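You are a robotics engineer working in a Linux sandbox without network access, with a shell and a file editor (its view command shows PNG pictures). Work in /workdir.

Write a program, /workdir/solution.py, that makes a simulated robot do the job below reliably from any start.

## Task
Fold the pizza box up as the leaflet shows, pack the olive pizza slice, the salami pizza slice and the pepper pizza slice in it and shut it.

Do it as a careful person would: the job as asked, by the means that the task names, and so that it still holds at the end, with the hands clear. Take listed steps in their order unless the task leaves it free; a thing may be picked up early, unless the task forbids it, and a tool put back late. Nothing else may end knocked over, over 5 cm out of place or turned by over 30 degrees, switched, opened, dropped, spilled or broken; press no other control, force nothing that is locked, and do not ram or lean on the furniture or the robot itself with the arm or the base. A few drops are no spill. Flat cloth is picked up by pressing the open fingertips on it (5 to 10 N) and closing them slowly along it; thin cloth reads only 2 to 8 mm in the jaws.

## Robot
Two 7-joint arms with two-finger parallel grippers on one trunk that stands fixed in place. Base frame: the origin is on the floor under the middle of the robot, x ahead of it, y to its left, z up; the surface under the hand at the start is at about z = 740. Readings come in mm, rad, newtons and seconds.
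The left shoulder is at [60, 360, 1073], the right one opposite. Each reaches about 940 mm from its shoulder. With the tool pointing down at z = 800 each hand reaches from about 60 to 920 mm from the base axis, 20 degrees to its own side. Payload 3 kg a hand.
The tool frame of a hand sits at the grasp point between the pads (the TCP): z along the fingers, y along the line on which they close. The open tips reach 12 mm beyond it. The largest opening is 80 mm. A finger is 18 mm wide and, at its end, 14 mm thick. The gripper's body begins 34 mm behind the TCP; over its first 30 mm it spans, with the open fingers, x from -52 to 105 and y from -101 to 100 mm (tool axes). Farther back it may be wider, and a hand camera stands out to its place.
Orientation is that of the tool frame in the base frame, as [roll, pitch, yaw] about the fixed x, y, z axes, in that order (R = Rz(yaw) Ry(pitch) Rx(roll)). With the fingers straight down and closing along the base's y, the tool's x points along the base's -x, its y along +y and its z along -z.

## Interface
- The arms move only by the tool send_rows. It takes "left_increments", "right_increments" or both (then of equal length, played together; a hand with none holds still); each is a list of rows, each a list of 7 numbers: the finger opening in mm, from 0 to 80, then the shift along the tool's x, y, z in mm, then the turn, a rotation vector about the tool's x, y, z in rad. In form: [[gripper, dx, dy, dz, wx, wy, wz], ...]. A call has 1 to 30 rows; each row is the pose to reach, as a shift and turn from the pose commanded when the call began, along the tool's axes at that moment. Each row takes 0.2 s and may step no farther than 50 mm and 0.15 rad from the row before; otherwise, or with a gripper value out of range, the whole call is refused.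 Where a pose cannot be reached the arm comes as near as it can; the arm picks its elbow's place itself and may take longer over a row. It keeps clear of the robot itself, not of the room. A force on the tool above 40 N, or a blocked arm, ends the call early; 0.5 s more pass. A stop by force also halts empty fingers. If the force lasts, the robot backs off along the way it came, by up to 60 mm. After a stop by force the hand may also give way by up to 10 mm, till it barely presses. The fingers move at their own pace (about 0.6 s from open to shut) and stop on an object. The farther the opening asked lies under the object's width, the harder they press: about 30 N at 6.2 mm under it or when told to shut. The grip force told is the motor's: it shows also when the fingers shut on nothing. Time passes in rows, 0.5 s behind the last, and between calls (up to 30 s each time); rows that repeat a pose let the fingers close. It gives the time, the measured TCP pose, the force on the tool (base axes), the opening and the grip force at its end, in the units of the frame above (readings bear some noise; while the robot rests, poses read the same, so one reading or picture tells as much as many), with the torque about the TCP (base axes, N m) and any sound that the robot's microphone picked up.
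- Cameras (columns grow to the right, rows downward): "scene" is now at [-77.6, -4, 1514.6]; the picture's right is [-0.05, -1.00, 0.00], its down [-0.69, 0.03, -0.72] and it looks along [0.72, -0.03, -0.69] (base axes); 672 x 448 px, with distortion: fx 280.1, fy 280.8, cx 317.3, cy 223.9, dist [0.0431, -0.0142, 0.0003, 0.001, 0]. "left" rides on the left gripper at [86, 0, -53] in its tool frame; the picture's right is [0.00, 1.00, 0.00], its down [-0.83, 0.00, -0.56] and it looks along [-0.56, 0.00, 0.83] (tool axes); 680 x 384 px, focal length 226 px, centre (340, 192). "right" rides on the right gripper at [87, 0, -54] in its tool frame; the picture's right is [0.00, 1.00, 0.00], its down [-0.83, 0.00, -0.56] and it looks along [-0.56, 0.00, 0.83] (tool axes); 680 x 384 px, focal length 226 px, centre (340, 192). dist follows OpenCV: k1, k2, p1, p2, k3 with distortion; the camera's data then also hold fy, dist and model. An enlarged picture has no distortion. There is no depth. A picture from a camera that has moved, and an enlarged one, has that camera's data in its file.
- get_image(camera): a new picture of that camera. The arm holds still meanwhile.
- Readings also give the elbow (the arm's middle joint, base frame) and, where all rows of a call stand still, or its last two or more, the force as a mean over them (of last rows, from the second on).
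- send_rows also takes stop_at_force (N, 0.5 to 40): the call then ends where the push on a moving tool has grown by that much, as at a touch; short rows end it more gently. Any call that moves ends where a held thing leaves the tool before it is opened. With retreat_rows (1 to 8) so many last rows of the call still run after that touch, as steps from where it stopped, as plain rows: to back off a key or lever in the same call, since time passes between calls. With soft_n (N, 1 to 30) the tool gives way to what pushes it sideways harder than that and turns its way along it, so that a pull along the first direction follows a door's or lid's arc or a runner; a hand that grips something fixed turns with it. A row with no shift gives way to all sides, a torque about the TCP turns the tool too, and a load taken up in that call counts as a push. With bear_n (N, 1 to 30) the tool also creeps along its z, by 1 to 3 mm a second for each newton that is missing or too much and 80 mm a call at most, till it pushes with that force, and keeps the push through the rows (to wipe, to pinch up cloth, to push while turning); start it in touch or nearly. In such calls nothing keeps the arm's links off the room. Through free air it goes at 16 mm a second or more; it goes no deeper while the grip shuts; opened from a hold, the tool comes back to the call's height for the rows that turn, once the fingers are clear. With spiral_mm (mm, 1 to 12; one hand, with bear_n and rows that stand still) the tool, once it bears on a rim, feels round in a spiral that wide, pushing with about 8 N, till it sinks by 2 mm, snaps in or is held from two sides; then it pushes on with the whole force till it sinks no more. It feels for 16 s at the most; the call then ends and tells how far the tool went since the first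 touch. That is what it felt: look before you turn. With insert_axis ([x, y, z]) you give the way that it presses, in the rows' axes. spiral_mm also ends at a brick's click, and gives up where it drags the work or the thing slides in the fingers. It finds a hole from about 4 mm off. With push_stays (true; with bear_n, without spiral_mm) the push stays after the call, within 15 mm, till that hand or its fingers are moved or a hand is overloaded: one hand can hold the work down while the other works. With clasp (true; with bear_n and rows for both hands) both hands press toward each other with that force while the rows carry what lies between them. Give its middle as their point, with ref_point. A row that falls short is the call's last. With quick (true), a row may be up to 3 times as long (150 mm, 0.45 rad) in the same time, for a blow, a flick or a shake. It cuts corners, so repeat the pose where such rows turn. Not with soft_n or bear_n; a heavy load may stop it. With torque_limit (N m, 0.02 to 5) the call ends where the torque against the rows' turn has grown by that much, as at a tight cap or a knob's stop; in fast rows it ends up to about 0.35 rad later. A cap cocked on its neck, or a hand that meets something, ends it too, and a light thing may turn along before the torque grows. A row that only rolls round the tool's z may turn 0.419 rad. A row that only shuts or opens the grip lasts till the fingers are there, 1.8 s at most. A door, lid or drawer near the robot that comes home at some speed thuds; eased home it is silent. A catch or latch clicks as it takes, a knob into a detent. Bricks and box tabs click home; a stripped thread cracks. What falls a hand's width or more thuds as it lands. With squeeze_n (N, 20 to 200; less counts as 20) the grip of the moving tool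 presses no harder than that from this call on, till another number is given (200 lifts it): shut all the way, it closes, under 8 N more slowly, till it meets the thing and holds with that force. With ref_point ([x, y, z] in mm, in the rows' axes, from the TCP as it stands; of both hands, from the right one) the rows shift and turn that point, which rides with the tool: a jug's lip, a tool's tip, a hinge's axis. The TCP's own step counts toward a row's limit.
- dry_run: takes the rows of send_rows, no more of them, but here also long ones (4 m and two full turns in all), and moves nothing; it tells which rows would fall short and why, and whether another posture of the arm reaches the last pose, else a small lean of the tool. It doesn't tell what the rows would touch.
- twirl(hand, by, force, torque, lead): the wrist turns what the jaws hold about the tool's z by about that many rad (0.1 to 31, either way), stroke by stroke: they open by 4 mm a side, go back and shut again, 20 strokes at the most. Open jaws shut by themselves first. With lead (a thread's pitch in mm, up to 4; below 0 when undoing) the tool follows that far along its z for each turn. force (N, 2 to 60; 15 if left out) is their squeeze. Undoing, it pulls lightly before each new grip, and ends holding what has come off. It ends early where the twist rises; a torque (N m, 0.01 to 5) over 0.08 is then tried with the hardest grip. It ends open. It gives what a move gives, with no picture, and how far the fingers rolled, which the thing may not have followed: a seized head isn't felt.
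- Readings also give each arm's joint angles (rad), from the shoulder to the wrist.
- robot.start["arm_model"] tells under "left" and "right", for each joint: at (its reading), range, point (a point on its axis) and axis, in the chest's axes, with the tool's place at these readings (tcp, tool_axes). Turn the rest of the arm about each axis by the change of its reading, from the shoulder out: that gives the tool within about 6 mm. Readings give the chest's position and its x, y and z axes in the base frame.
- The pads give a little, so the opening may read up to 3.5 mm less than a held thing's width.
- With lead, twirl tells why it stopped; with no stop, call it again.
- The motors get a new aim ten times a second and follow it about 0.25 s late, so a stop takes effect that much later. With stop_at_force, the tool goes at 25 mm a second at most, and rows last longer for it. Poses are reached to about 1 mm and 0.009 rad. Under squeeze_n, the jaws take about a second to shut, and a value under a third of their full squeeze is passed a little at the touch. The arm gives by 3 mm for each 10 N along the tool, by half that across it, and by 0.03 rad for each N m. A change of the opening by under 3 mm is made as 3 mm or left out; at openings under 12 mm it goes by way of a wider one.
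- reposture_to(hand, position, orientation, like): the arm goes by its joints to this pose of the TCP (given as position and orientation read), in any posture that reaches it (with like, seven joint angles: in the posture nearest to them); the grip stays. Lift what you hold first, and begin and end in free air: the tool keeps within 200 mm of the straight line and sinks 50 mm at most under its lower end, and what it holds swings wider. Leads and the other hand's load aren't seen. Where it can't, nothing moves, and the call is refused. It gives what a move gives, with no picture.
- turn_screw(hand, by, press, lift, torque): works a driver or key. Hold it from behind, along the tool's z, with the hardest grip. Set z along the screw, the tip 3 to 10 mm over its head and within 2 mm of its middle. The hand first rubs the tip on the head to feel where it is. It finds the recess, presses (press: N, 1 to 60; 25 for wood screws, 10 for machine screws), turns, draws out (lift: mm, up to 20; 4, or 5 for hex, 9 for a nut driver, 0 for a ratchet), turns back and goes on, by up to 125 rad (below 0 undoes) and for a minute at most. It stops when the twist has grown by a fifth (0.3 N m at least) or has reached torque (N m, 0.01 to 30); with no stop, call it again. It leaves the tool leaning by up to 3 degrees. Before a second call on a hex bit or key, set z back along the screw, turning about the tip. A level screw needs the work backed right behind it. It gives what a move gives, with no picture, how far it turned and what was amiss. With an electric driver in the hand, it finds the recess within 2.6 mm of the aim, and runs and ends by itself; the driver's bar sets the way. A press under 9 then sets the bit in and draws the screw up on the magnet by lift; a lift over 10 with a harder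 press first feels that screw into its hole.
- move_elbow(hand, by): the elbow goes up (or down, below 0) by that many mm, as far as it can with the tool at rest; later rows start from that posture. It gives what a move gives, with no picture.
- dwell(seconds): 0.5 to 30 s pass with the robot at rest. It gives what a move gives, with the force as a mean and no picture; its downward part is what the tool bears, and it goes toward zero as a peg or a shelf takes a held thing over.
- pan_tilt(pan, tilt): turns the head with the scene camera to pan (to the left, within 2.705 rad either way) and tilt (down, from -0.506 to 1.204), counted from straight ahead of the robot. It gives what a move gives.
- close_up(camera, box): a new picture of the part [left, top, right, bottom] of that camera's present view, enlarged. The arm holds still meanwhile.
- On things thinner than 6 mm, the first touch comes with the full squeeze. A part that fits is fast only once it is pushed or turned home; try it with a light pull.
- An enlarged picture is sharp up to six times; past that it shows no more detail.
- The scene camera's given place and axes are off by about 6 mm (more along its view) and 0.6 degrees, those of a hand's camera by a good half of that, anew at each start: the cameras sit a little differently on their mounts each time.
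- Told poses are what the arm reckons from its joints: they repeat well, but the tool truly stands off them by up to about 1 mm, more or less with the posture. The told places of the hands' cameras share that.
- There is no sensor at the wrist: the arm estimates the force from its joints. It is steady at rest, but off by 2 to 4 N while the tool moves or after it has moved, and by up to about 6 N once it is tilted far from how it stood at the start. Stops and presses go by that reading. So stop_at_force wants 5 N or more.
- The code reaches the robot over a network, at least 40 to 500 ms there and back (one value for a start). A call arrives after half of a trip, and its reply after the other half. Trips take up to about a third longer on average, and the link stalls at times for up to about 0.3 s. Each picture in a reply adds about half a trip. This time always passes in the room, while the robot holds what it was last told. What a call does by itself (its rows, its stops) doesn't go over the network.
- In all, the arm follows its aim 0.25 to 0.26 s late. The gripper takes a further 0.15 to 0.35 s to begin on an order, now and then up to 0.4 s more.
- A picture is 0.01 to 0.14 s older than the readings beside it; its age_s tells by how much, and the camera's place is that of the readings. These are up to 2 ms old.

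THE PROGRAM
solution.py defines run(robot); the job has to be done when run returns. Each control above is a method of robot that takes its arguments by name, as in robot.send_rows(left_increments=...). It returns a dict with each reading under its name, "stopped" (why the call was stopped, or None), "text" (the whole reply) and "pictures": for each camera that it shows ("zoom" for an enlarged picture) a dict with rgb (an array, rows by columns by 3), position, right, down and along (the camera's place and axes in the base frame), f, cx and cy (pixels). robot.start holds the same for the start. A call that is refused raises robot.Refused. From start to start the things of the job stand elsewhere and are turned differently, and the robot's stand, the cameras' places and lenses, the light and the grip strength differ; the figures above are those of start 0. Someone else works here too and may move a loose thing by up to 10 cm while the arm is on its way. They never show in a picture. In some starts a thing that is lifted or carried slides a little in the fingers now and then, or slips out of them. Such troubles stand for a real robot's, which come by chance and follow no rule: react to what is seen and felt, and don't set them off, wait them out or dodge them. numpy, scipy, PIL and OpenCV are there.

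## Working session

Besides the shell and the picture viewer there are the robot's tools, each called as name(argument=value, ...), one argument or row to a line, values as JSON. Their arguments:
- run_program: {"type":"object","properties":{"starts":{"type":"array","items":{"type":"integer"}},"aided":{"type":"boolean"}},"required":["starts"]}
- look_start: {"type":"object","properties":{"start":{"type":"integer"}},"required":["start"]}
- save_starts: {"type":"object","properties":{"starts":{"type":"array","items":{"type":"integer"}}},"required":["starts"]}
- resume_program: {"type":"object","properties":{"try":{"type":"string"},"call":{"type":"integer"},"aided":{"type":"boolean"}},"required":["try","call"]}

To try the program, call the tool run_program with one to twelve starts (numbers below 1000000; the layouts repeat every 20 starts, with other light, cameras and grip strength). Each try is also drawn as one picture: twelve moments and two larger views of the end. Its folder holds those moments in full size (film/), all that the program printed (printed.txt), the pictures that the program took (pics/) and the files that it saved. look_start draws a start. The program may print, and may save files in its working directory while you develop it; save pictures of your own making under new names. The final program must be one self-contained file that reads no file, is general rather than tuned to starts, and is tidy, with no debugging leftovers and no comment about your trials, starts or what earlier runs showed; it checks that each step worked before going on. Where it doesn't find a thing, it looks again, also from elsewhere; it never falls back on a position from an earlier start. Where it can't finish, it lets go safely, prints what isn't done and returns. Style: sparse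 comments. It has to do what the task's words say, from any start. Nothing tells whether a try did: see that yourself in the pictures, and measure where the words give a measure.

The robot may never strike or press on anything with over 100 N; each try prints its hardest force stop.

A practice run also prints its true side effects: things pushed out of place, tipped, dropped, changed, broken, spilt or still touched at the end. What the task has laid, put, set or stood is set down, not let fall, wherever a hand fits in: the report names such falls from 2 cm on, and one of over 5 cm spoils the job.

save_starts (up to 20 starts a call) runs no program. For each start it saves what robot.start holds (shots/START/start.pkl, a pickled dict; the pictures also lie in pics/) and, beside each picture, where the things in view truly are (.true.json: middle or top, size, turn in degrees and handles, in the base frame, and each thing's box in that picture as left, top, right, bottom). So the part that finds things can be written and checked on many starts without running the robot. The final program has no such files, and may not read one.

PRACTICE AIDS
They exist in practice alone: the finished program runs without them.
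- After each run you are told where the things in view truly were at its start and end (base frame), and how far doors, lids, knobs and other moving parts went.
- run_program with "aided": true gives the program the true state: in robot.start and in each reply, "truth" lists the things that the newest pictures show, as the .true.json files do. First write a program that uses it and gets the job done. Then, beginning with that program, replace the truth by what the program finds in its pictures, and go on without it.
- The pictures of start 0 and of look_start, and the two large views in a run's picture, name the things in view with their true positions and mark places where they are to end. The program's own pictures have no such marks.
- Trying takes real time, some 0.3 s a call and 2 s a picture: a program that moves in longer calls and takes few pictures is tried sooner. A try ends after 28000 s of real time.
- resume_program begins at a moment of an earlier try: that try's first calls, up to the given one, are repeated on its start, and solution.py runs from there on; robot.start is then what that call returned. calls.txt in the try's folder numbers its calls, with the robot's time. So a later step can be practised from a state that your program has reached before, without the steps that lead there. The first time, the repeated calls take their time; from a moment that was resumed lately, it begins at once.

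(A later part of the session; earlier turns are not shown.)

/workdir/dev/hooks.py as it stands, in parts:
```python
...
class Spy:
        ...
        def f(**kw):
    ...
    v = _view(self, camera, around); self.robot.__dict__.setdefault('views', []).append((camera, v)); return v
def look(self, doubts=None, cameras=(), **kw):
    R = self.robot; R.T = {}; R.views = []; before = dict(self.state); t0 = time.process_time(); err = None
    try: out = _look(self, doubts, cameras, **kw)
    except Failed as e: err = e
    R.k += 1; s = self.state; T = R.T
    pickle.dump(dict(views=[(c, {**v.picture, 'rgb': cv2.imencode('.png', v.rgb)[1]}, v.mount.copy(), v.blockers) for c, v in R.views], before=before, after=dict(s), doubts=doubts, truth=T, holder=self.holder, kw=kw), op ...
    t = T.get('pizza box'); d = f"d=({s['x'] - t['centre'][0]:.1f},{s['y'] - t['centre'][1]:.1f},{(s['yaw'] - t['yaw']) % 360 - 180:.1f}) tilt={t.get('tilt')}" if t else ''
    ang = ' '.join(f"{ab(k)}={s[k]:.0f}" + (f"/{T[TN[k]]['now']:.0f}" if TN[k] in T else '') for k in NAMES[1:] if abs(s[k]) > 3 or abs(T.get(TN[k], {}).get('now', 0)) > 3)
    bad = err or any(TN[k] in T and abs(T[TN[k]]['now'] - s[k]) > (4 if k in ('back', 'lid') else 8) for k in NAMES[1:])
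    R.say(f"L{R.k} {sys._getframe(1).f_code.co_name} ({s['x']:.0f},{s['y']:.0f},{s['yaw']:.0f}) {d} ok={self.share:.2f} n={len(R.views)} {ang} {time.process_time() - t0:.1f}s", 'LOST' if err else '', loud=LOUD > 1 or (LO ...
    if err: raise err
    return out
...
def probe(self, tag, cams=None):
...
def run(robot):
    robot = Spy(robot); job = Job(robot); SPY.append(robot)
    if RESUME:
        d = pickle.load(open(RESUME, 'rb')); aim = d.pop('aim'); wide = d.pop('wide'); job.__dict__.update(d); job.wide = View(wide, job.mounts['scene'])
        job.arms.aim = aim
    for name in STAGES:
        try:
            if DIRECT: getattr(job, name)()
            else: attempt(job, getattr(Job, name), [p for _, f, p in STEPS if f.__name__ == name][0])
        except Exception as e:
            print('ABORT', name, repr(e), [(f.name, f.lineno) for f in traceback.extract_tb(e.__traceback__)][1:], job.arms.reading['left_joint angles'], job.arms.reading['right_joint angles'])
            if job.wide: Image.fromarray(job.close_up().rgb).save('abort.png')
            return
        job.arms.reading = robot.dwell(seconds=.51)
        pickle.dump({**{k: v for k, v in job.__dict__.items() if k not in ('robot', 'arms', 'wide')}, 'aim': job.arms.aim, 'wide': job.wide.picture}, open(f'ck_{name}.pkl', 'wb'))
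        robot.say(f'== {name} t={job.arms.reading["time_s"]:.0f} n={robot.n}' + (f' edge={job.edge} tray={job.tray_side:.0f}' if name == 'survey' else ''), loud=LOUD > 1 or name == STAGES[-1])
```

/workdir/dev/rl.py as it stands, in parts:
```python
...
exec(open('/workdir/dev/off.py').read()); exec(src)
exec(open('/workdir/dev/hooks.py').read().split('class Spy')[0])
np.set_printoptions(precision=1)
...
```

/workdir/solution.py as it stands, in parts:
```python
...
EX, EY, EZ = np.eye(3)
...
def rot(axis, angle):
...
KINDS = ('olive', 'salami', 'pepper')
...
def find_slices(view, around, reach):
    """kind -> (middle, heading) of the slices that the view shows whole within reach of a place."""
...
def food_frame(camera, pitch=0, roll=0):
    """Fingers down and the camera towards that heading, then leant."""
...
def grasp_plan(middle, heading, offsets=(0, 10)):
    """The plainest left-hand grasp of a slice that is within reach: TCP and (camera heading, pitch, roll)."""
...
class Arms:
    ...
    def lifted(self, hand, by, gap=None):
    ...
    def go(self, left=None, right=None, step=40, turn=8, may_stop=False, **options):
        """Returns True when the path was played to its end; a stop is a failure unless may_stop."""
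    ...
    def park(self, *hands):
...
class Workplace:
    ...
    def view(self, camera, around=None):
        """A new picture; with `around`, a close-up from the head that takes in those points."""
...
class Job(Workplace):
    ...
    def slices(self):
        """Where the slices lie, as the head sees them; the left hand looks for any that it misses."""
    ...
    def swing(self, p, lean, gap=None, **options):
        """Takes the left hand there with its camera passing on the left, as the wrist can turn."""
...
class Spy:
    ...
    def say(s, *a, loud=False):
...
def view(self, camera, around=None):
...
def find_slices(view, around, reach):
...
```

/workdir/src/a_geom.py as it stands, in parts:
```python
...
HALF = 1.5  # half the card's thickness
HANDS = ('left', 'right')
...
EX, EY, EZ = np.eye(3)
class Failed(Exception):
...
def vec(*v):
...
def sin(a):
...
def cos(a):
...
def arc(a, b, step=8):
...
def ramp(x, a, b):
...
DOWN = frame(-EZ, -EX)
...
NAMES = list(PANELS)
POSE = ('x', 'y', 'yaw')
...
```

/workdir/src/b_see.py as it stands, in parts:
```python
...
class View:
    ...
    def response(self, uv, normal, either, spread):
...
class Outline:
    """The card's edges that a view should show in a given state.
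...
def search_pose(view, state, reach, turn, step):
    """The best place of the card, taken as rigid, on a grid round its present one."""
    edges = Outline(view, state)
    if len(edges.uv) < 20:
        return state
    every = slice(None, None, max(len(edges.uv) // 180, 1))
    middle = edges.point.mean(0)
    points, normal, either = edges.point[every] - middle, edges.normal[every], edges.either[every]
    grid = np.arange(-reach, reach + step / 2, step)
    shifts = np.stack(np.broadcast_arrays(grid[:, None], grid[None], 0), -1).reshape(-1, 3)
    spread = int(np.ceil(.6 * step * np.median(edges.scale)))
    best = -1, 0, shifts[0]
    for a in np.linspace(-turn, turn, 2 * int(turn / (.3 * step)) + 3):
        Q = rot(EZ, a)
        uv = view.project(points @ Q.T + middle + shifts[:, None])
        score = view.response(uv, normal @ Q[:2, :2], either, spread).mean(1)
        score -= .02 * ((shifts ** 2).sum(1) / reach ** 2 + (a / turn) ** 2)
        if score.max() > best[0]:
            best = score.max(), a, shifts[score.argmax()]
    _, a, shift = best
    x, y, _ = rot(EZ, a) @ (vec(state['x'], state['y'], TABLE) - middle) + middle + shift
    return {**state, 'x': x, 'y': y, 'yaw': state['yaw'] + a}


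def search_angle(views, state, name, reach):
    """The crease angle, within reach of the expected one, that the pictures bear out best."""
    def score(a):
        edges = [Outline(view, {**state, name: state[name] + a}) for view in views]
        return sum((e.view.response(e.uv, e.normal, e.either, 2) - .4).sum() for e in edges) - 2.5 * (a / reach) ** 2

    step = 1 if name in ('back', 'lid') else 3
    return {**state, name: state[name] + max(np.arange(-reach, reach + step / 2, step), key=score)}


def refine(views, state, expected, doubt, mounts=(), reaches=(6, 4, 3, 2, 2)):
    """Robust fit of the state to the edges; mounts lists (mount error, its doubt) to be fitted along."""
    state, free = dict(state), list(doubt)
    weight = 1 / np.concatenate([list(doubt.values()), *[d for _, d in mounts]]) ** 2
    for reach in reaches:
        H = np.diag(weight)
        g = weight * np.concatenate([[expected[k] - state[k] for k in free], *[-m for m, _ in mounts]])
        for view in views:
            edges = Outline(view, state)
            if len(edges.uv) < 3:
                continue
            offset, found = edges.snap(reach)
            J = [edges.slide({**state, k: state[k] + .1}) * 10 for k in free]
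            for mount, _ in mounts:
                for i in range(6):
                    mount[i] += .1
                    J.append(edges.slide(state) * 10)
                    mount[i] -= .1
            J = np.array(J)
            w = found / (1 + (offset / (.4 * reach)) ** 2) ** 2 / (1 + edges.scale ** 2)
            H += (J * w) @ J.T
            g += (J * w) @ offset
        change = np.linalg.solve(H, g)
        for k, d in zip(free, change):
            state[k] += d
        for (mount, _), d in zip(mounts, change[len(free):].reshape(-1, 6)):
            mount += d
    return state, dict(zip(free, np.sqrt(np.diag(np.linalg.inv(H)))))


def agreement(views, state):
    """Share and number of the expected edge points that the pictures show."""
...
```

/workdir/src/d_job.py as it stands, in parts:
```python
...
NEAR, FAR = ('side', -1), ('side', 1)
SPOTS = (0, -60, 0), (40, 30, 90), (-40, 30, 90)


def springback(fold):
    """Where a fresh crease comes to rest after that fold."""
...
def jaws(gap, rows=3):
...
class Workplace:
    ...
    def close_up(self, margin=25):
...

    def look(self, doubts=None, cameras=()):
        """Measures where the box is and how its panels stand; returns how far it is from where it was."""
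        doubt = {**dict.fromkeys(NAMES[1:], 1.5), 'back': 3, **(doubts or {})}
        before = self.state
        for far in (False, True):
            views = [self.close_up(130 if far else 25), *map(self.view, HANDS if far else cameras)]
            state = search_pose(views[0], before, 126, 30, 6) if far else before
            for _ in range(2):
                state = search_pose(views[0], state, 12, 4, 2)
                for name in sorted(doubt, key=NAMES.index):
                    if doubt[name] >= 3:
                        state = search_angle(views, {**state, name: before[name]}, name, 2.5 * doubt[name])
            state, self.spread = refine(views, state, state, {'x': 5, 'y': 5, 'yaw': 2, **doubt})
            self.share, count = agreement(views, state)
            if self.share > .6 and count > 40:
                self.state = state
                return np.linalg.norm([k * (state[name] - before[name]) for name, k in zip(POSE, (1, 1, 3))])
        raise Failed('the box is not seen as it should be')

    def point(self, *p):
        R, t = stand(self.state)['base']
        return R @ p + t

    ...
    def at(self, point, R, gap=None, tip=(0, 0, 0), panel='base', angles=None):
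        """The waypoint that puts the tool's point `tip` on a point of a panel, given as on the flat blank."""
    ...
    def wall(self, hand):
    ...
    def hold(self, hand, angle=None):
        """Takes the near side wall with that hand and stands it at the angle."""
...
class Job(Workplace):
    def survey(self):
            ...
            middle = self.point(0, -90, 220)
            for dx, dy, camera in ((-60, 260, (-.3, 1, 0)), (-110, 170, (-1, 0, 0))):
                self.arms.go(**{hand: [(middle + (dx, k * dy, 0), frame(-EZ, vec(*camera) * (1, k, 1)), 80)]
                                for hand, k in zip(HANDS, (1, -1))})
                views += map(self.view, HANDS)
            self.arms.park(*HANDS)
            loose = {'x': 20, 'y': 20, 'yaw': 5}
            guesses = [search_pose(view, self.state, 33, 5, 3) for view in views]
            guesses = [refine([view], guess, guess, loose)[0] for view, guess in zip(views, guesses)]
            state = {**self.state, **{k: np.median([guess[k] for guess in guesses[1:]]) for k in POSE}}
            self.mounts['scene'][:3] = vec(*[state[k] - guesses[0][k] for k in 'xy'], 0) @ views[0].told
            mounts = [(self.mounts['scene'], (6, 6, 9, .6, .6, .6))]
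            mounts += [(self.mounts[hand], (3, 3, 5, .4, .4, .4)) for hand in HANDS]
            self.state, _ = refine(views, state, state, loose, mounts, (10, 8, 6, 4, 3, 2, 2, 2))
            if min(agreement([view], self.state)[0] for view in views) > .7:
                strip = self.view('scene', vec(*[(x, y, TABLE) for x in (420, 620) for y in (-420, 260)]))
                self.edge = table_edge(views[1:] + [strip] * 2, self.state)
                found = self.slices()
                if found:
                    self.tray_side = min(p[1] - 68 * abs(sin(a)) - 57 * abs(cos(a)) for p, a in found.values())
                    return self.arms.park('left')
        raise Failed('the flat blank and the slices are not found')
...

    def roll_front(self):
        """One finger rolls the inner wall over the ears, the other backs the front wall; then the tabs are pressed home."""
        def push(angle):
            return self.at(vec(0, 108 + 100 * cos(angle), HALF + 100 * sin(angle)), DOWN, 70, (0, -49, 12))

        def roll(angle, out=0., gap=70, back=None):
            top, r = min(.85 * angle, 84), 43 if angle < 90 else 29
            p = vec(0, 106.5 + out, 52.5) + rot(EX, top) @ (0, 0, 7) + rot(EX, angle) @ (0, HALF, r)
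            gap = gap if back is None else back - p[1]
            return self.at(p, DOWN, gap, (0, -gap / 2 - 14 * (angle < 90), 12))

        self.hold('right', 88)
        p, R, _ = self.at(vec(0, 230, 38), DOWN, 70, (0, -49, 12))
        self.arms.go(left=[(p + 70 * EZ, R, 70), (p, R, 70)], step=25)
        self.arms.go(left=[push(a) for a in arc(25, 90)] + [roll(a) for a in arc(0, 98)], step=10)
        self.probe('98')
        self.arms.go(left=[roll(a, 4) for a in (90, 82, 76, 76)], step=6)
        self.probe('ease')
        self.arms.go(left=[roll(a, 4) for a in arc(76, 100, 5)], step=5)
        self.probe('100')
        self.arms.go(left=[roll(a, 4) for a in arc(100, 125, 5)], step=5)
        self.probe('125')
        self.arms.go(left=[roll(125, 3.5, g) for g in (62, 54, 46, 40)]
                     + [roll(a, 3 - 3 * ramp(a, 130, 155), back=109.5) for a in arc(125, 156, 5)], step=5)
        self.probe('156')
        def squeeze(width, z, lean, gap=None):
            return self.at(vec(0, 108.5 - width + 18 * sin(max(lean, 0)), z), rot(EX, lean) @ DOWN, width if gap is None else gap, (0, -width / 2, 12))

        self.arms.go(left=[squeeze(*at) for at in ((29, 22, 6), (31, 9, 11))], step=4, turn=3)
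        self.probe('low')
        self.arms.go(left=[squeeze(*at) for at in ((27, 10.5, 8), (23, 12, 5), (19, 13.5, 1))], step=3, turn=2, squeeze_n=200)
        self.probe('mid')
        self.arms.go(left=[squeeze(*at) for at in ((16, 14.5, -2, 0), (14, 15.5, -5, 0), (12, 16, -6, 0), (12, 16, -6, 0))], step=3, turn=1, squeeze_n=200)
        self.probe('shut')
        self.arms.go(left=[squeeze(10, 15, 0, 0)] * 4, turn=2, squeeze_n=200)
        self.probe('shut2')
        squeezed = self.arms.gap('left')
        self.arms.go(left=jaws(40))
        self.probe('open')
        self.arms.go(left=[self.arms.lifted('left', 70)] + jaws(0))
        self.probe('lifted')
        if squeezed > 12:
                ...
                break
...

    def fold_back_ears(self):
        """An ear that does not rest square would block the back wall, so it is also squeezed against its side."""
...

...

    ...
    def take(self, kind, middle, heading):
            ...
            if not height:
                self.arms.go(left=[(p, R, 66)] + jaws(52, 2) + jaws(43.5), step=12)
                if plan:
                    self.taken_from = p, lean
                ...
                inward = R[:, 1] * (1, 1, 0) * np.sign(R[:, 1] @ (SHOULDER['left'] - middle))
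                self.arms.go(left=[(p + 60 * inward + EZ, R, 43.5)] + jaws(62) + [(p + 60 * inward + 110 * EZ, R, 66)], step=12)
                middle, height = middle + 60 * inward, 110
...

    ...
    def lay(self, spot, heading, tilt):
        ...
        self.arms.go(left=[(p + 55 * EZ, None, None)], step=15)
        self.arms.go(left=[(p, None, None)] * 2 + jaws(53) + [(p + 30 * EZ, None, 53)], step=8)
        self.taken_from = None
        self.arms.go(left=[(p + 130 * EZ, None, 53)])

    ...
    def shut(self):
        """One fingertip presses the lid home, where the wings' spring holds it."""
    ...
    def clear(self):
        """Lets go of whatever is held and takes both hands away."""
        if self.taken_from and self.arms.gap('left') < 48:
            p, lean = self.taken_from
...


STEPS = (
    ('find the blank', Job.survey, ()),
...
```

resume_program(
  try="061_start0",
  call=169,
)

```text
start 0: the program ran to its end; ended at 467 s after 39 calls; force stops 0; side effects: none; picture: runs/063_start0/film.png
truly, at the start (base frame, mm): pizza box middle [697.0, -176.0, 741.0], turned -169.0 degrees; olive pizza slice middle [666.0, 205.0, 753.0], turned -103.0 degrees; pizza box inside top [697.0, -178.0, 743.0], turned -169.0 degrees; salami pizza slice middle [748.0, 191.0, 753.0], turned -100.0 degrees; pepper pizza slice middle [831.0, 177.0, 753.0], turned -97.0 degrees; pizza box right side middle [572.0, -200.0, 741.0], turned to 0.0 degrees (shut 90.0, open 0.0); pizza box right front ear middle [547.0, -70.0, 741.0], turned to -0.0 degrees (shut 90.0, open 0.0); pizza box right back ear middle [596.0, -329.0, 741.0], turned to 0.0 degrees (shut 90.0, open 0.0); pizza tray middle [748.0, 191.0, 745.0], turned -100.0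 degrees; pizza box front wall middle [672.0, -46.0, 741.0], turned to -0.0 degrees (shut 90.0, open 0.0); pizza box wall top middle [666.0, -18.0, 741.0], turned to -0.0 degrees (shut 90.0, open 0.0); pizza box inner wall middle [661.0, 10.0, 741.0], turned to 0.0 degrees (shut 90.0, open 0.0); pizza box back wall middle [721.0, -306.0, 741.0], turned to -0.0 degrees (shut 90.0, open 0.0); pizza box right lid wing middle [631.0, -456.0, 741.0], turned to 0.0 degrees (shut 90.0, open 0.0); pizza box left side middle [821.0, -152.0, 741.0], turned to 0.0 degrees (shut 90.0, open 0.0)
truly, at the end (base frame, mm): pizza box middle [647.0, -45.0, 741.0], turned 91.0 degrees; olive pizza slice middle [665.0, 205.0, 753.0], turned -103.0 degrees; pizza box inside top [645.0, -45.0, 743.0], turned 91.0 degrees; salami pizza slice middle [748.0, 192.0, 753.0], turned -100.0 degrees; pepper pizza slice middle [831.0, 177.0, 753.0], turned -97.0 degrees; pizza tray middle [748.0, 191.0, 745.0], turned -100.0 degrees; pizza box right front ear middle [749.0, 29.0, 767.0], turned to 89.6 degrees (shut 90.0, open 0.0); pizza box right side middle [645.0, 56.0, 767.0], turned to 89.3 degrees (shut 90.0, open 0.0); pizza box wall top middle [750.0, -43.0, 793.0], turned to 89.2 degrees (shut 90.0, open 0.0); pizza box inner wall middle [747.0, -43.0, 768.0], turned to 90.0 degrees (shut 90.0, open 0.0); pizza box front wall middle [754.0, -43.0, 767.0], turned to 89.4 degrees (shut 90.0, open 0.0); pizza box right back ear middle [542.0, 26.0, 767.0], turned to 89.5 degrees (shut 90.0, open 0.0); pizza box left front ear middle [752.0, -115.0, 767.0], turned to 89.6 degrees (shut 90.0, open 0.0); pizza box back wall middle [517.0, -48.0, 752.0], turned to 25.2 degrees (shut 90.0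, open 0.0); pizza box left lid wing middle [425.0, -160.0, 842.0], turned to 51.9 degrees (shut 90.0, open 0.0); pizza box right lid wing middle [420.0, 59.0, 842.0], turned to 51.6 degrees (shut 90.0, open 0.0)
truly, parts that move: pizza box right side turns from 90 (shut) to 0 (open) degrees: 0 at the start, 0 to 90.1 on the way, 89.3 at the end; pizza box right front ear turns from 90 (shut) to 0 (open) degrees: -0 at the start, -0.4 to 145.9 on the way, 89.6 at the end; pizza box right back ear turns from 90 (shut) to 0 (open) degrees: 0 at the start, 0 to 151.2 on the way, 89.5 at the end; pizza box front wall turns from 90 (shut) to 0 (open) degrees: -0 at the start, -1.6 to 91 on the way, 89.4 at the end; pizza box wall top turns from 90 (shut) to 0 (open) degrees: -0 at the start, -0 to 96.9 on the way, 89.2 at the end; pizza box inner wall turns from 90 (shut) to 0 (open) degrees: 0 at the start, 0 to 110.9 on the way, 90 at the end; pizza box back wall turns from 90 (shut) to 0 (open) degrees: -0 at the start, -3.6 to 28.8 on the way, 25.2 at the end; pizza box right lid wing turns from 90 (shut) to 0 (open) degrees: 0 at the start, 0 to 52.6 on the way, 51.6 at the end
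[52, 52, 43.5, 43.5, 43.5] 37.4 11.0 413.1 stopped in row 4 (left hand): the held t
  dwell 44.3 2.7 414.8 
[43.5, 43.5, 43.5, 43.5] 44.5 2.9 418.4 
[52, 52, 43.5, 43.5, 43.5] 44.6 2.6 422.5 
[53, 53, 53, 49, 49, 49, 44, 44, 44] 44.6 2.9 426.9 
  52 51.7 0.1 430.0 
  47.5 47.7 0.0 431.3 
  44 44.6 2.8 432.7 
[52, 52, 43.5, 43.5, 43.5] 37.8 11.4 441.5 stopped in row 4 (left hand): the held t
  dwell 44.3 3.7 443.2 
[43.5, 43.5, 43.5, 43.5] 43.7 3.8 446.8 
[52, 52, 43.5, 43.5, 43.5] 43.4 4.4 450.3 stopped in row 5 (left hand): the held t
  dwell 43.0 3.3 452.1 
[53, 53, 53, 49, 49, 49, 44, 44, 44] 44.3 3.9 457.5 
  52 51.5 0.2 460.4 
  47.5 47.5 0.0 461.8 
  44 44.6 3.4 463.2 
time_s: 457.5
left_position: [748.1, 190.5, 760.4]
left_orientation: [3.142, 0.0, 1.393]
left_ft_force: [-0.3, 0.3, 0.5]
left_mean force: [-0.24, 0.12, 0.51]
left_wrist_torque: [-0.15, -0.18, 0.05]
left_finger_gap: 44.3
left_finger_force: 3.9
left_joint angles: [0.168, 0.929, 0.089, 1.482, -0.105, 0.737, -1.45]
left_elbow: [357.0, 301.9, 1197.2]
right_position: [480.0, -419.5, 1059.6]
right_orientation: [-3.14, 0.002, 3.141]
right_ft_force: [0.2, 0.8, 0.9]
right_mean force: [0.26, 0.81, 0.87]
right_wrist_torque: [0.18, 0.02, 0.05]
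right_finger_gap: 41.8
right_finger_force: 0.0
right_joint angles: [-0.087, -0.361, -0.051, 2.484, -0.023, 1.016, -0.122]
right_elbow: [25.0, -361.0, 1397.9]
left joints allow a turn about the tool's z of: [2.443, -4.014]
chest position: [0.0, -0.1, 1073.2]
chest axes: [[1.0, 0.0, 0.0], [0.0, 1.0, 0.0], [0.0, 0.0, 1.0]]
head pan, tilt: [-0.002, 0.78]
== t_grip t=467 n=39
```

```bash
cd /workdir && cat > /tmp/x.py <<'E'
def t_grip(self):
    self.arms.park('left'); found = self.slices(); R = self.robot
    def rep(r): return f"{r['left_finger_gap']}/{r['left_finger_force']}{'!' if r['stopped'] else ''}"
    for kind, profs in zip(KINDS, (((52, 47.5, 44),) * 4, ((49, 44),) * 4, ((44,),) * 4)):
        middle, heading = found[kind]
        p, lean = grasp_plan(middle, heading); self.swing(p + 45 * EZ, lean, 66)
        middle, heading = find_slices(self.view('left'), middle, 170)[kind]
        p, lean = grasp_plan(middle, heading)
        for i, prof in enumerate(profs):
            Q = food_frame(*lean) @ rot(EZ, 3 * (-1) ** i)
            self.arms.go(left=[(p + Q[:, 1] * 2.5 * (-1) ** i, Q, 66)], step=12)
            R.say(*[rep(R.send_rows(left_increments=[[g, 0, 0, 0, 0, 0, 0]])) for g in prof], loud=True)
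            R.send_rows(left_increments=[[66, 0, 0, 0, 0, 0, 0]] * 3)
        self.arms.go(left=[self.arms.lifted('left', 60)])
Job.t_grip = t_grip
E
python3 dev/build.py "t_grip" 0 061_start0 fold_wings; cat /tmp/x.py >> solution.py
```

```text
/workdir/runs/061_start0 {'survey': '18', 'fold_near_side': '33', 'fold_far_side': '49', 'fold_front_ears': '74', 'raise_front': '84', 'roll_front': '109', 'fold_back_ears': '132', 'raise_lid': '147', 'fold_flap': '155', 'fold_wings': '169', 'pack': '234', 'lower_lid': '246', 'shut': '253'}
```

resume_program(
  try="061_start0",
  call=169,
)

```text
start 0: the program ran to its end; ended at 482 s after 61 calls; force stops 0; side effects: none; picture: runs/064_start0/film.png
truly, at the start (base frame, mm): pizza box middle [697.0, -176.0, 741.0], turned -169.0 degrees; olive pizza slice middle [666.0, 205.0, 753.0], turned -103.0 degrees; pizza box inside top [697.0, -178.0, 743.0], turned -169.0 degrees; salami pizza slice middle [748.0, 191.0, 753.0], turned -100.0 degrees; pepper pizza slice middle [831.0, 177.0, 753.0], turned -97.0 degrees; pizza box right side middle [572.0, -200.0, 741.0], turned to 0.0 degrees (shut 90.0, open 0.0); pizza box right front ear middle [547.0, -70.0, 741.0], turned to -0.0 degrees (shut 90.0, open 0.0); pizza box right back ear middle [596.0, -329.0, 741.0], turned to 0.0 degrees (shut 90.0, open 0.0); pizza tray middle [748.0, 191.0, 745.0], turned -100.0 degrees; pizza box front wall middle [672.0, -46.0, 741.0], turned to -0.0 degrees (shut 90.0, open 0.0); pizza box wall top middle [666.0, -18.0, 741.0], turned to -0.0 degrees (shut 90.0, open 0.0); pizza box inner wall middle [661.0, 10.0, 741.0], turned to 0.0 degrees (shut 90.0, open 0.0); pizza box back wall middle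 [721.0, -306.0, 741.0], turned to -0.0 degrees (shut 90.0, open 0.0); pizza box right lid wing middle [631.0, -456.0, 741.0], turned to 0.0 degrees (shut 90.0, open 0.0); pizza box left side middle [821.0, -152.0, 741.0], turned to 0.0 degrees (shut 90.0, open 0.0)
truly, at the end (base frame, mm): pizza box middle [647.0, -45.0, 741.0], turned 91.0 degrees; olive pizza slice middle [662.0, 205.0, 753.0], turned -99.0 degrees; pizza box inside top [645.0, -45.0, 743.0], turned 91.0 degrees; salami pizza slice middle [744.0, 189.0, 753.0], turned -97.0 degrees; pepper pizza slice middle [828.0, 177.0, 753.0], turned -94.0 degrees; pizza tray middle [748.0, 191.0, 745.0], turned -100.0 degrees; pizza box right front ear middle [749.0, 29.0, 767.0], turned to 89.6 degrees (shut 90.0, open 0.0); pizza box right side middle [645.0, 56.0, 767.0], turned to 89.3 degrees (shut 90.0, open 0.0); pizza box wall top middle [750.0, -43.0, 793.0], turned to 89.2 degrees (shut 90.0, open 0.0); pizza box front wall middle [754.0, -43.0, 767.0], turned to 89.4 degrees (shut 90.0, open 0.0); pizza box inner wall middle [747.0, -43.0, 768.0], turned to 90.0 degrees (shut 90.0, open 0.0); pizza box left front ear middle [752.0, -115.0, 767.0], turned to 89.6 degrees (shut 90.0, open 0.0); pizza box right back ear middle [542.0, 26.0, 767.0], turned to 89.5 degrees (shut 90.0, open 0.0); pizza box left lid wing middle [425.0, -160.0, 842.0], turned to 51.9 degrees (shut 90.0, open 0.0); pizza box left side middle [649.0, -147.0, 767.0], turned to 90.5 degrees (shut 90.0, open 0.0); pizza box leaflet middle [1009.0, -166.0, 873.0], turned -86.0 degrees
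truly, parts that move: pizza box right side turns from 90 (shut) to 0 (open) degrees: 0 at the start, 0 to 89.3 on the way, 89.3 at the end; pizza box right front ear turns from 90 (shut) to 0 (open) degrees: -0 at the start, -0 to 89.6 on the way, 89.6 at the end; pizza box right back ear turns from 90 (shut) to 0 (open) degrees: 0 at the start, 0 to 89.5 on the way, 89.5 at the end; pizza box front wall turns from 90 (shut) to 0 (open) degrees: -0 at the start, -0 to 89.4 on the way, 89.4 at the end; pizza box wall top turns from 90 (shut) to 0 (open) degrees: -0 at the start, -0 to 89.2 on the way, 89.2 at the end; pizza box inner wall turns from 90 (shut) to 0 (open) degrees: 0 at the start, 0 to 90 on the way, 90 at the end; pizza box back wall turns from 90 (shut) to 0 (open) degrees: -0 at the start, -0 to 25.2 on the way, 25.2 at the end; pizza box right lid wing turns from 90 (shut) to 0 (open) degrees: 0 at the start, 0 to 51.6 on the way, 51.6 at the end
51.8/0.0 46.1/2.1 43.6/2.8!
51.7/0.5 46.1/0.9 43.7/2.2!
51.8/0.3 46.3/1.6 43.9/2.5!
52.0/0.1 47.5/1.0 37.8/9.8!
49.5/0.0 44.1/1.6
49.1/0.1 38.2/11.5!
49.0/0.0 44.5/1.7
48.6/0.1 44.1/1.9!
38.2/11.3!
42.8/2.7!
44.5/1.3
38.0/11.0!
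== t_grip t=482 n=61
```

```bash
cd /workdir
cat > /tmp/x.py <<'E'
def t_grip(self):
    self.arms.park('left'); found = self.slices(); R = self.robot
    def rep(r): return f"{r['left_finger_gap']}/{r['left_finger_force']}{'!' if r['stopped'] else ''}"
    for kind, gs in zip(KINDS, ((46.5,) * 6 + (45.5,) * 6, (42,) * 3, (40,) * 3)):
        middle, heading = found[kind]
        p, lean = grasp_plan(middle, heading); self.swing(p + 45 * EZ, lean, 66)
        middle, heading = find_slices(self.view('left'), middle, 170)[kind]
        p, lean = grasp_plan(middle, heading); out = []
        for i, g in enumerate(gs):
            Q = food_frame(*lean) @ rot(EZ, 2 * (-1) ** i)
            self.arms.go(left=[(p + Q[:, 1] * 1.5 * (-1) ** i, Q, 66)], step=12)
            out.append(rep(R.send_rows(left_increments=[[g, 0, 0, 0, 0, 0, 0]])))
            R.send_rows(left_increments=[[66, 0, 0, 0, 0, 0, 0]])
        print(kind, *out)
        self.arms.go(left=[self.arms.lifted('left', 60)])
Job.t_grip = t_grip
E
python3 dev/build.py "t_grip" 0 061_start0 fold_wings; cat /tmp/x.py >> solution.py
```

```text
/workdir/runs/061_start0 {'survey': '18', 'fold_near_side': '33', 'fold_far_side': '49', 'fold_front_ears': '74', 'raise_front': '84', 'roll_front': '109', 'fold_back_ears': '132', 'raise_lid': '147', 'fold_flap': '155', 'fold_wings': '169', 'pack': '234', 'lower_lid': '246', 'shut': '253'}
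```

resume_program(
  try="061_start0",
  call=169,
)

```text
start 0: the program ran to its end; ended at 485 s after 67 calls; force stops 0; side effects: pizza pepper broken; picture: runs/065_start0/film.png
truly, at the start (base frame, mm): pizza box middle [697.0, -176.0, 741.0], turned -169.0 degrees; olive pizza slice middle [666.0, 205.0, 753.0], turned -103.0 degrees; pizza box inside top [697.0, -178.0, 743.0], turned -169.0 degrees; salami pizza slice middle [748.0, 191.0, 753.0], turned -100.0 degrees; pepper pizza slice middle [831.0, 177.0, 753.0], turned -97.0 degrees; pizza box right side middle [572.0, -200.0, 741.0], turned to 0.0 degrees (shut 90.0, open 0.0); pizza box right front ear middle [547.0, -70.0, 741.0], turned to -0.0 degrees (shut 90.0, open 0.0); pizza box right back ear middle [596.0, -329.0, 741.0], turned to 0.0 degrees (shut 90.0, open 0.0); pizza tray middle [748.0, 191.0, 745.0], turned -100.0 degrees; pizza box front wall middle [672.0, -46.0, 741.0], turned to -0.0 degrees (shut 90.0, open 0.0); pizza box wall top middle [666.0, -18.0, 741.0], turned to -0.0 degrees (shut 90.0, open 0.0); pizza box inner wall middle [661.0, 10.0, 741.0], turned to 0.0 degrees (shut 90.0, open 0.0); pizza box back wall middle [721.0, -306.0, 741.0], turned to -0.0 degrees (shut 90.0, open 0.0); pizza box right lid wing middle [631.0, -456.0, 741.0], turned to 0.0 degrees (shut 90.0, open 0.0); pizza box left side middle [821.0, -152.0, 741.0], turned to 0.0 degrees (shut 90.0, open 0.0)
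truly, at the end (base frame, mm): pizza box middle [647.0, -45.0, 741.0], turned 91.0 degrees; olive pizza slice middle [663.0, 203.0, 753.0], turned -102.0 degrees; pizza box inside top [645.0, -45.0, 743.0], turned 91.0 degrees; salami pizza slice middle [749.0, 190.0, 753.0], turned -102.0 degrees; pepper pizza slice middle [833.0, 178.0, 753.0], turned -99.0 degrees; pizza tray middle [748.0, 191.0, 745.0], turned -100.0 degrees; pizza box right front ear middle [749.0, 29.0, 767.0], turned to 89.6 degrees (shut 90.0, open 0.0); pizza box right side middle [645.0, 56.0, 767.0], turned to 89.3 degrees (shut 90.0, open 0.0); pizza box wall top middle [750.0, -43.0, 793.0], turned to 89.2 degrees (shut 90.0, open 0.0); pizza box front wall middle [754.0, -43.0, 767.0], turned to 89.4 degrees (shut 90.0, open 0.0); pizza box inner wall middle [747.0, -43.0, 768.0], turned to 90.0 degrees (shut 90.0, open 0.0); pizza box left front ear middle [752.0, -115.0, 767.0], turned to 89.6 degrees (shut 90.0, open 0.0); pizza box right back ear middle [542.0, 26.0, 767.0], turned to 89.5 degrees (shut 90.0, open 0.0); pizza box left lid wing middle [425.0, -160.0, 842.0], turned to 51.9 degrees (shut 90.0, open 0.0); pizza box left side middle [649.0, -147.0, 767.0], turned to 90.5 degrees (shut 90.0, open 0.0); pizza box leaflet middle [1009.0, -166.0, 873.0], turned -86.0 degrees
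truly, parts that move: pizza box right side turns from 90 (shut) to 0 (open) degrees: 0 at the start, 0 to 89.3 on the way, 89.3 at the end; pizza box right front ear turns from 90 (shut) to 0 (open) degrees: -0 at the start, -0 to 89.6 on the way, 89.6 at the end; pizza box right back ear turns from 90 (shut) to 0 (open) degrees: 0 at the start, 0 to 89.5 on the way, 89.5 at the end; pizza box front wall turns from 90 (shut) to 0 (open) degrees: -0 at the start, -0 to 89.4 on the way, 89.4 at the end; pizza box wall top turns from 90 (shut) to 0 (open) degrees: -0 at the start, -0 to 89.2 on the way, 89.2 at the end; pizza box inner wall turns from 90 (shut) to 0 (open) degrees: 0 at the start, 0 to 90 on the way, 90 at the end; pizza box back wall turns from 90 (shut) to 0 (open) degrees: -0 at the start, -0 to 25.2 on the way, 25.2 at the end; pizza box right lid wing turns from 90 (shut) to 0 (open) degrees: 0 at the start, 0 to 51.6 on the way, 51.6 at the end
olive 45.5/1.9 45.5/1.9 47.0/1.7 46.6/1.7 45.4/1.3 47.0/1.6 39.1/9.6! 39.1/9.9! 44.5/1.7 45.7/1.6 44.5/1.7 45.7/1.1
salami 42.7/2.8 42.7/2.8 42.7/2.9
pepper 41.2/4.7 39.4/7.6! 34.9/14.2!
== t_grip t=485 n=67
```

```bash
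cd /workdir
cat dev/rl.py; python3 - <<'E'
s=open('src/b_see.py').read()
old=s[s.index("def search_angle"):s.index("def refine")]
new='''def merit(views, state):
    edges = [Outline(view, state) for view in views]
    return sum((e.view.response(e.uv, e.normal, e.either, 2) - .4).sum() for e in edges)


def search_angle(views, state, name, reach):
    """The crease angle, within reach of the expected one, that the pictures bear out best."""
    step = 1 if name in ('back', 'lid') else 3
    best = max(np.arange(-reach, reach + step / 2, step),
               key=lambda a: merit(views, {**state, name: state[name] + a}) - 2.5 * (a / reach) ** 2)
    return {**state, name: state[name] + best}


'''
s=s.replace(old,new)
open('src/b_see.py','w').write(s)

s=open('src/d_job.py').read()
old=s[s.index("    def look(self"):s.index("    def point(self")]
new='''    def look(self, doubts=None, cameras=(), shapes=({},)):
        """Measures where the box is and how its panels stand, starting from each of the shapes it may have.

        Returns how far the box is from where it was.
        """
        def fit(state, expected):
            for _ in range(2):
                state = search_pose(views[0], state, 12, 4, 2)
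                for name in sorted(doubt, key=NAMES.index):
                    if doubt[name] >= 3:
                        state = search_angle(views, {**state, name: expected[name]}, name, 2.5 * doubt[name])
            return refine(views, state, state, {'x': 5, 'y': 5, 'yaw': 2, **doubt})

        doubt = {**dict.fromkeys(NAMES[1:], 1.5), 'back': 3, **(doubts or {})}
        before = self.state
        for far in (False, True):
            views = [self.close_up(130 if far else 25), *map(self.view, HANDS if far else cameras)]
            guesses = [before | shape for shape in shapes]
            fits = [fit(search_pose(views[0], guess, 126, 30, 6) if far else guess, guess) for guess in guesses]
            state = max(fits, key=lambda state: merit(views, state))
            self.share, count = agreement(views, state)
            if self.share > .6 and count > 40:
                self.state = state
                return np.linalg.norm([k * (state[name] - before[name]) for name, k in zip(POSE, (1, 1, 3))])
        raise Failed('the box is not seen as it should be')

'''
s=s.replace(old,new)
s=s.replace("refine([view], guess, guess, loose)[0]","refine([view], guess, guess, loose)").replace("self.state, _ = refine(","self.state = refine(")
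s=s.replace("SPOTS = (0, -60, 0), (40, 30, 90), (-40, 30, 90)\n","""SPOTS = (0, -60, 0), (40, 30, 90), (-40, 30, 90)
FRONTS = [dict(front=a, top=b, inner=c) for a, b, c in ((35, 0, 0), (50, 48, 12), (50, 48, 52), (90, 85, 94))]
LIDS = [dict(back=a, lid=b) for a, b in ((0, 0), (14, 5), (27, 13), (42, 32), (55, 50), (88, 66), (90, 78), (90, 89))]
""")
old=s[s.index("    def roll_front"):s.index("    def fold_back_ears")]
new='''    def roll_front(self):
        """One finger rolls the inner wall over the ears while the other backs the front wall."""
        def push(angle):
            return self.at(vec(0, 108 + 100 * cos(angle), HALF + 100 * sin(angle)), DOWN, 70, (0, -49, 12))

        def roll(angle, out=0., gap=70, back=None):
            top, r = min(.85 * angle, 84), 43 if angle < 90 else 29
            p = vec(0, 106.5 + out, 52.5) + rot(EX, top) @ (0, 0, 7) + rot(EX, angle) @ (0, HALF, r)
            gap = gap if back is None else back - p[1]
            return self.at(p, DOWN, gap, (0, -gap / 2 - 14 * (angle < 90), 12))

        def shove(angle, lift=0):
            p = vec(0, 106.5, HALF) + rot(EX, angle) @ (0, 43, -HALF)
            return self.at(p + (0, lift, 2 * lift), rot(EX, -35) @ DOWN, 50, (0, 25, 12))

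        self.hold('right', 88)
        if self.state['top'] < 25:
            p, R, _ = self.at(vec(0, 230, 38), DOWN, 70, (0, -49, 12))
            self.arms.go(left=[(p + 70 * EZ, R, 70), (p, R, 70)], step=25)
            self.arms.go(left=[push(a) for a in arc(25, 90)] + [roll(a) for a in arc(0, 98)], step=10)
            # Easing off lets an ear that was swept inwards spring back against the front wall.
            self.arms.go(left=[roll(a, 4) for a in (90, 82, 76, 76, *arc(76, 125, 5))]
                         + [roll(125, 3.5, gap) for gap in (62, 54, 46, 40)], step=5)
        elif self.state['front'] < 80:
            self.arms.go(left=[shove(40, 50), shove(40, 8)])
            self.arms.go(left=[shove(a) for a in arc(40, 88)] + [roll(125, 3, back=109.5)], step=5, turn=4)
            self.probe('shove')
        if self.state['front'] < 80:
            self.arms.go(left=[roll(a, 3 - 3 * ramp(a, 130, 155), back=109.5) for a in arc(125, 156, 5)], step=5)
            self.probe('156')
        else:
            self.arms.go(left=[self.at(vec(0, 99, z), DOWN, 29) for z in (140, 80)])
        self.lock_front()

    def lock_front(self):
        """Squeezes the two walls together; rocking the hand lifts the tabs to their slots and then pushes them in."""
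        def squeeze(width, z, lean, gap=None):
            p = vec(0, 108.5 - width + 18 * sin(max(lean, 0)), z)
            return self.at(p, rot(EX, lean) @ DOWN, width if gap is None else gap, (0, -width / 2, 12))

        def rock(*leans):
            self.arms.go(left=[squeeze(10 + 18 * abs(sin(a)), 15 - .25 * a, a, 0) for a in leans], turn=1.5, squeeze_n=200)

        self.arms.go(left=[squeeze(*at) for at in ((29, 22, 6), (31, 9, 11), (27, 10.5, 8), (23, 12, 5), (19, 13.5, 1))],
                     step=3, turn=2)
        for _ in range(4):
            rock(-7, -7, -7, -7, -7, 0, 0, 0, 0)
            self.probe('rock')
            closed = self.arms.gap('left') < 10.2
            rock(12, 12, 12)
            self.probe('shear')
            if closed:
                break
        self.arms.go(left=jaws(36) + [self.at(vec(0, 100, 85), DOWN, 36)], step=15)
        self.probe('open')
        self.look({'front': 4, 'inner': 4, FAR: 3}, ['left'], FRONTS[2:])
        if self.state['front'] < 80:
            raise Failed('the inner wall springs back')
        self.arms.go(left=jaws(0) + [self.at(vec(0, 101, 55), DOWN, 0, (0, 0, 12))], step=5)
        self.arms.go(left=jaws(0, 8), bear_n=30, may_stop=True)
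        self.probe('press')
        self.arms.go(left=[self.arms.lifted('left', 25), self.at(vec(-40, 170, 150), DOWN, 40)], step=25)
        if self.arms.clicks < 2:
            raise Failed('the tabs do not click home')
        self.state.update({**FRONTS[-1], FAR: 89, ('ear', 1, 1): 90, ('ear', -1, 1): 90})
        self.wall_rest = 89

'''
s=s.replace(old,new)
s=s.replace('''                self.arms.go(left=[(p, R, 66)] + jaws(52, 2) + jaws(43.5), step=12)
''','''                self.arms.go(left=[(p, R, 66)] * 2, step=12)
                for gap in (52, 46):
                    self.arms.go(left=jaws(gap, 1))
''').replace("(p + 60 * inward + EZ, R, 43.5)","(p + 60 * inward + EZ, R, None)").replace("self.arms.gap('left') < 48:","self.arms.gap('left') < 50:")
s=s.replace("jaws(53) + [(p + 30 * EZ, None, 53)]","jaws(55) + [(p + 30 * EZ, None, 55)]").replace("(p + 130 * EZ, None, 53)","(p + 130 * EZ, None, 55)")
old=s[s.index("STEPS = ("):]
new='''# What each step does, the angles that are in doubt after it has failed, and the shapes that the box may then have.
STEPS = (
    ('find the blank', Job.survey, None, None),
    ('fold the near side up', Job.fold_near_side, {NEAR: 30}, [{}]),
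    ('fold the far side up', Job.fold_far_side, {FAR: 30}, [{}]),
    ('fold the front ears in', Job.fold_front_ears, {('ear', 1, 1): 35, ('ear', -1, 1): 35}, [{}]),
    ('raise the front wall', Job.raise_front, {'front': 16}, [{}]),
    ('roll and lock the inner wall', Job.roll_front, {'front': 5, 'inner': 8}, FRONTS),
    ('fold the back ears in', Job.fold_back_ears, {('ear', 1, -1): 35, ('ear', -1, -1): 35}, [{}]),
    ('raise the back wall and lid', Job.raise_lid, {'lid': 3, 'flap': 25}, LIDS[:4]),
    ('fold the flap', Job.fold_flap, {'lid': 3, 'flap': 20}, [{}]),
    ('fold the wings', Job.fold_wings, {('wing', 1): 22, ('wing', -1): 22}, [{}]),
    ('pack the slices', Job.pack, {}, [{}]),
    ('lead the wings in', Job.lower_lid, {'lid': 4, ('wing', 1): 16, ('wing', -1): 16}, LIDS[2:6]),
    ('shut the lid', Job.shut, {'lid': 3}, LIDS[5:]),
)


def attempt(job, step, doubts, shapes):
    """Does a step; after a failure the hands go clear, the box is measured afresh and the step is tried again."""
    for again in range(4):
        try:
            if again:
                job.clear()
                if shapes:
                    job.look({NEAR: 5, **doubts}, HANDS, shapes)
            return step(job)
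        except (Failed, job.robot.Refused) as error:
            print(f'{step.__name__}: {error}')
    raise Failed


def run(robot):
    job = Job(robot)
    for i, (_, *step) in enumerate(STEPS):
        try:
            attempt(job, *step)
        except Failed:
            print('Not done:', ', '.join(words for words, *_ in STEPS[i:]))
            with suppress(Failed, robot.Refused):
                job.clear()
            return
    print('The box is folded, packed and shut.')
'''
s=s.replace(old,new)
open('src/d_job.py','w').write(s)
s=open('src/b_see.py').read()
s=s.replace("    return state, dict(zip(free, np.sqrt(np.diag(np.linalg.inv(H)))))","    return state")
open('src/b_see.py','w').write(s)
s=open('dev/hooks.py').read()
s=s.replace("def look(self, doubts=None, cameras=(), **kw):\n","def look(self, doubts=None, cameras=(), shapes=({},)):\n    kw = dict(shapes=shapes)\n")
s=s.replace("attempt(job, getattr(Job, name), [p for _, f, p in STEPS if f.__name__ == name][0])","attempt(job, *[p[1:] for p in STEPS if p[1].__name__ == name][0])")
open('dev/hooks.py','w').write(s)
E
grep -n spread src/d_job.py
```

```text
# usage: rl.py run look[,look..] [t]  -> redo looks offline and draw them (t: draw the truth's angles)
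import sys, glob
src = ''.join(open(f).read() for f in sorted(glob.glob('/workdir/src/*.py')))
exec(open('/workdir/dev/off.py').read()); exec(src)
exec(open('/workdir/dev/hooks.py').read().split('class Spy')[0])
np.set_printoptions(precision=1)
def redo(f):
    d = pickle.load(open(f, 'rb')); V = [(c, View({**p, 'rgb': cv2.imdecode(p['rgb'], 1)}, m, b)) for c, p, m, b in d['views']]
    w = Job.__new__(Job); w.state = dict(d['before']); it = iter(V + V * 3); w.holder = d['holder']; used = []
    def nxt(*a, **k): v = next(it)[1]; used.append(v); return v
    w.view = w.close_up = nxt
    cams = []
    for c, _ in V[1:]:
        if c == 'scene': break
        cams.append(c)
    try: w.look(d['doubts'], cams, **d.get('kw', {})); ok = True
    except Failed: ok = False
    s, T = w.state, d['truth']; t = T.get('pizza box')
    e = vec(s['x'] - t['centre'][0], s['y'] - t['centre'][1], (s['yaw'] - t['yaw']) % 360 - 180) if t else None
    return d, w, ok, e, used[-1 - len(cams):], {k: (s[k], T[TN[k]]['now']) for k in NAMES[1:] if TN[k] in T}
if __name__ == '__main__':
    run = sorted(glob.glob('/workdir/runs/*'))[-1] if sys.argv[1] == '-' else glob.glob(f'/workdir/runs/{sys.argv[1]}*')[0]; ims = []
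    for k in sys.argv[2].split(','):
        d, w, ok, e, views, ang = redo(f'{run}/look{int(k):03d}.pkl')
        print(k, ok, e, round(w.share, 2), ' '.join(f'{ab(k)}={a:.0f}/{b:.0f}' for k, (a, b) in ang.items() if max(abs(a), abs(b)) > 3))
        s = dict(w.state)
        if 't' in sys.argv[3:]:
            s.update({k: b for k, (a, b) in ang.items()})
            if e is not None: s.update(x=s['x'] - e[0], y=s['y'] - e[1], yaw=s['yaw'] - e[2])
        ims += [v.rgb if 'r' in sys.argv[3:] else draw(v, s, 2) for v in views]
    sheet(ims, min(len(ims), 2), 760)
```

```bash
cd /workdir && sed -i 's/rot(EX, -35) @ DOWN, 50, (0, 25, 12))/rot(EX, -35) @ DOWN, 38, (0, 19, 12))/' src/d_job.py && cat > /tmp/x.py <<'E'
_lock = Job.lock_front
def sabotage(self):
    Job.lock_front = _lock
    self.arms.go(left=jaws(70) + [self.arms.lifted('left', 70)], step=10)
    raise Failed('test')
Job.lock_front = sabotage
E
PROBE="shove 156 rock shear open press" python3 dev/build.py "roll_front+" 2 061_start17 raise_front; cat /tmp/x.py >> solution.py
```

```text
/workdir/runs/061_start17 {'survey': '18', 'fold_near_side': '33', 'fold_far_side': '49', 'fold_front_ears': '74', 'raise_front': '84'}
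```

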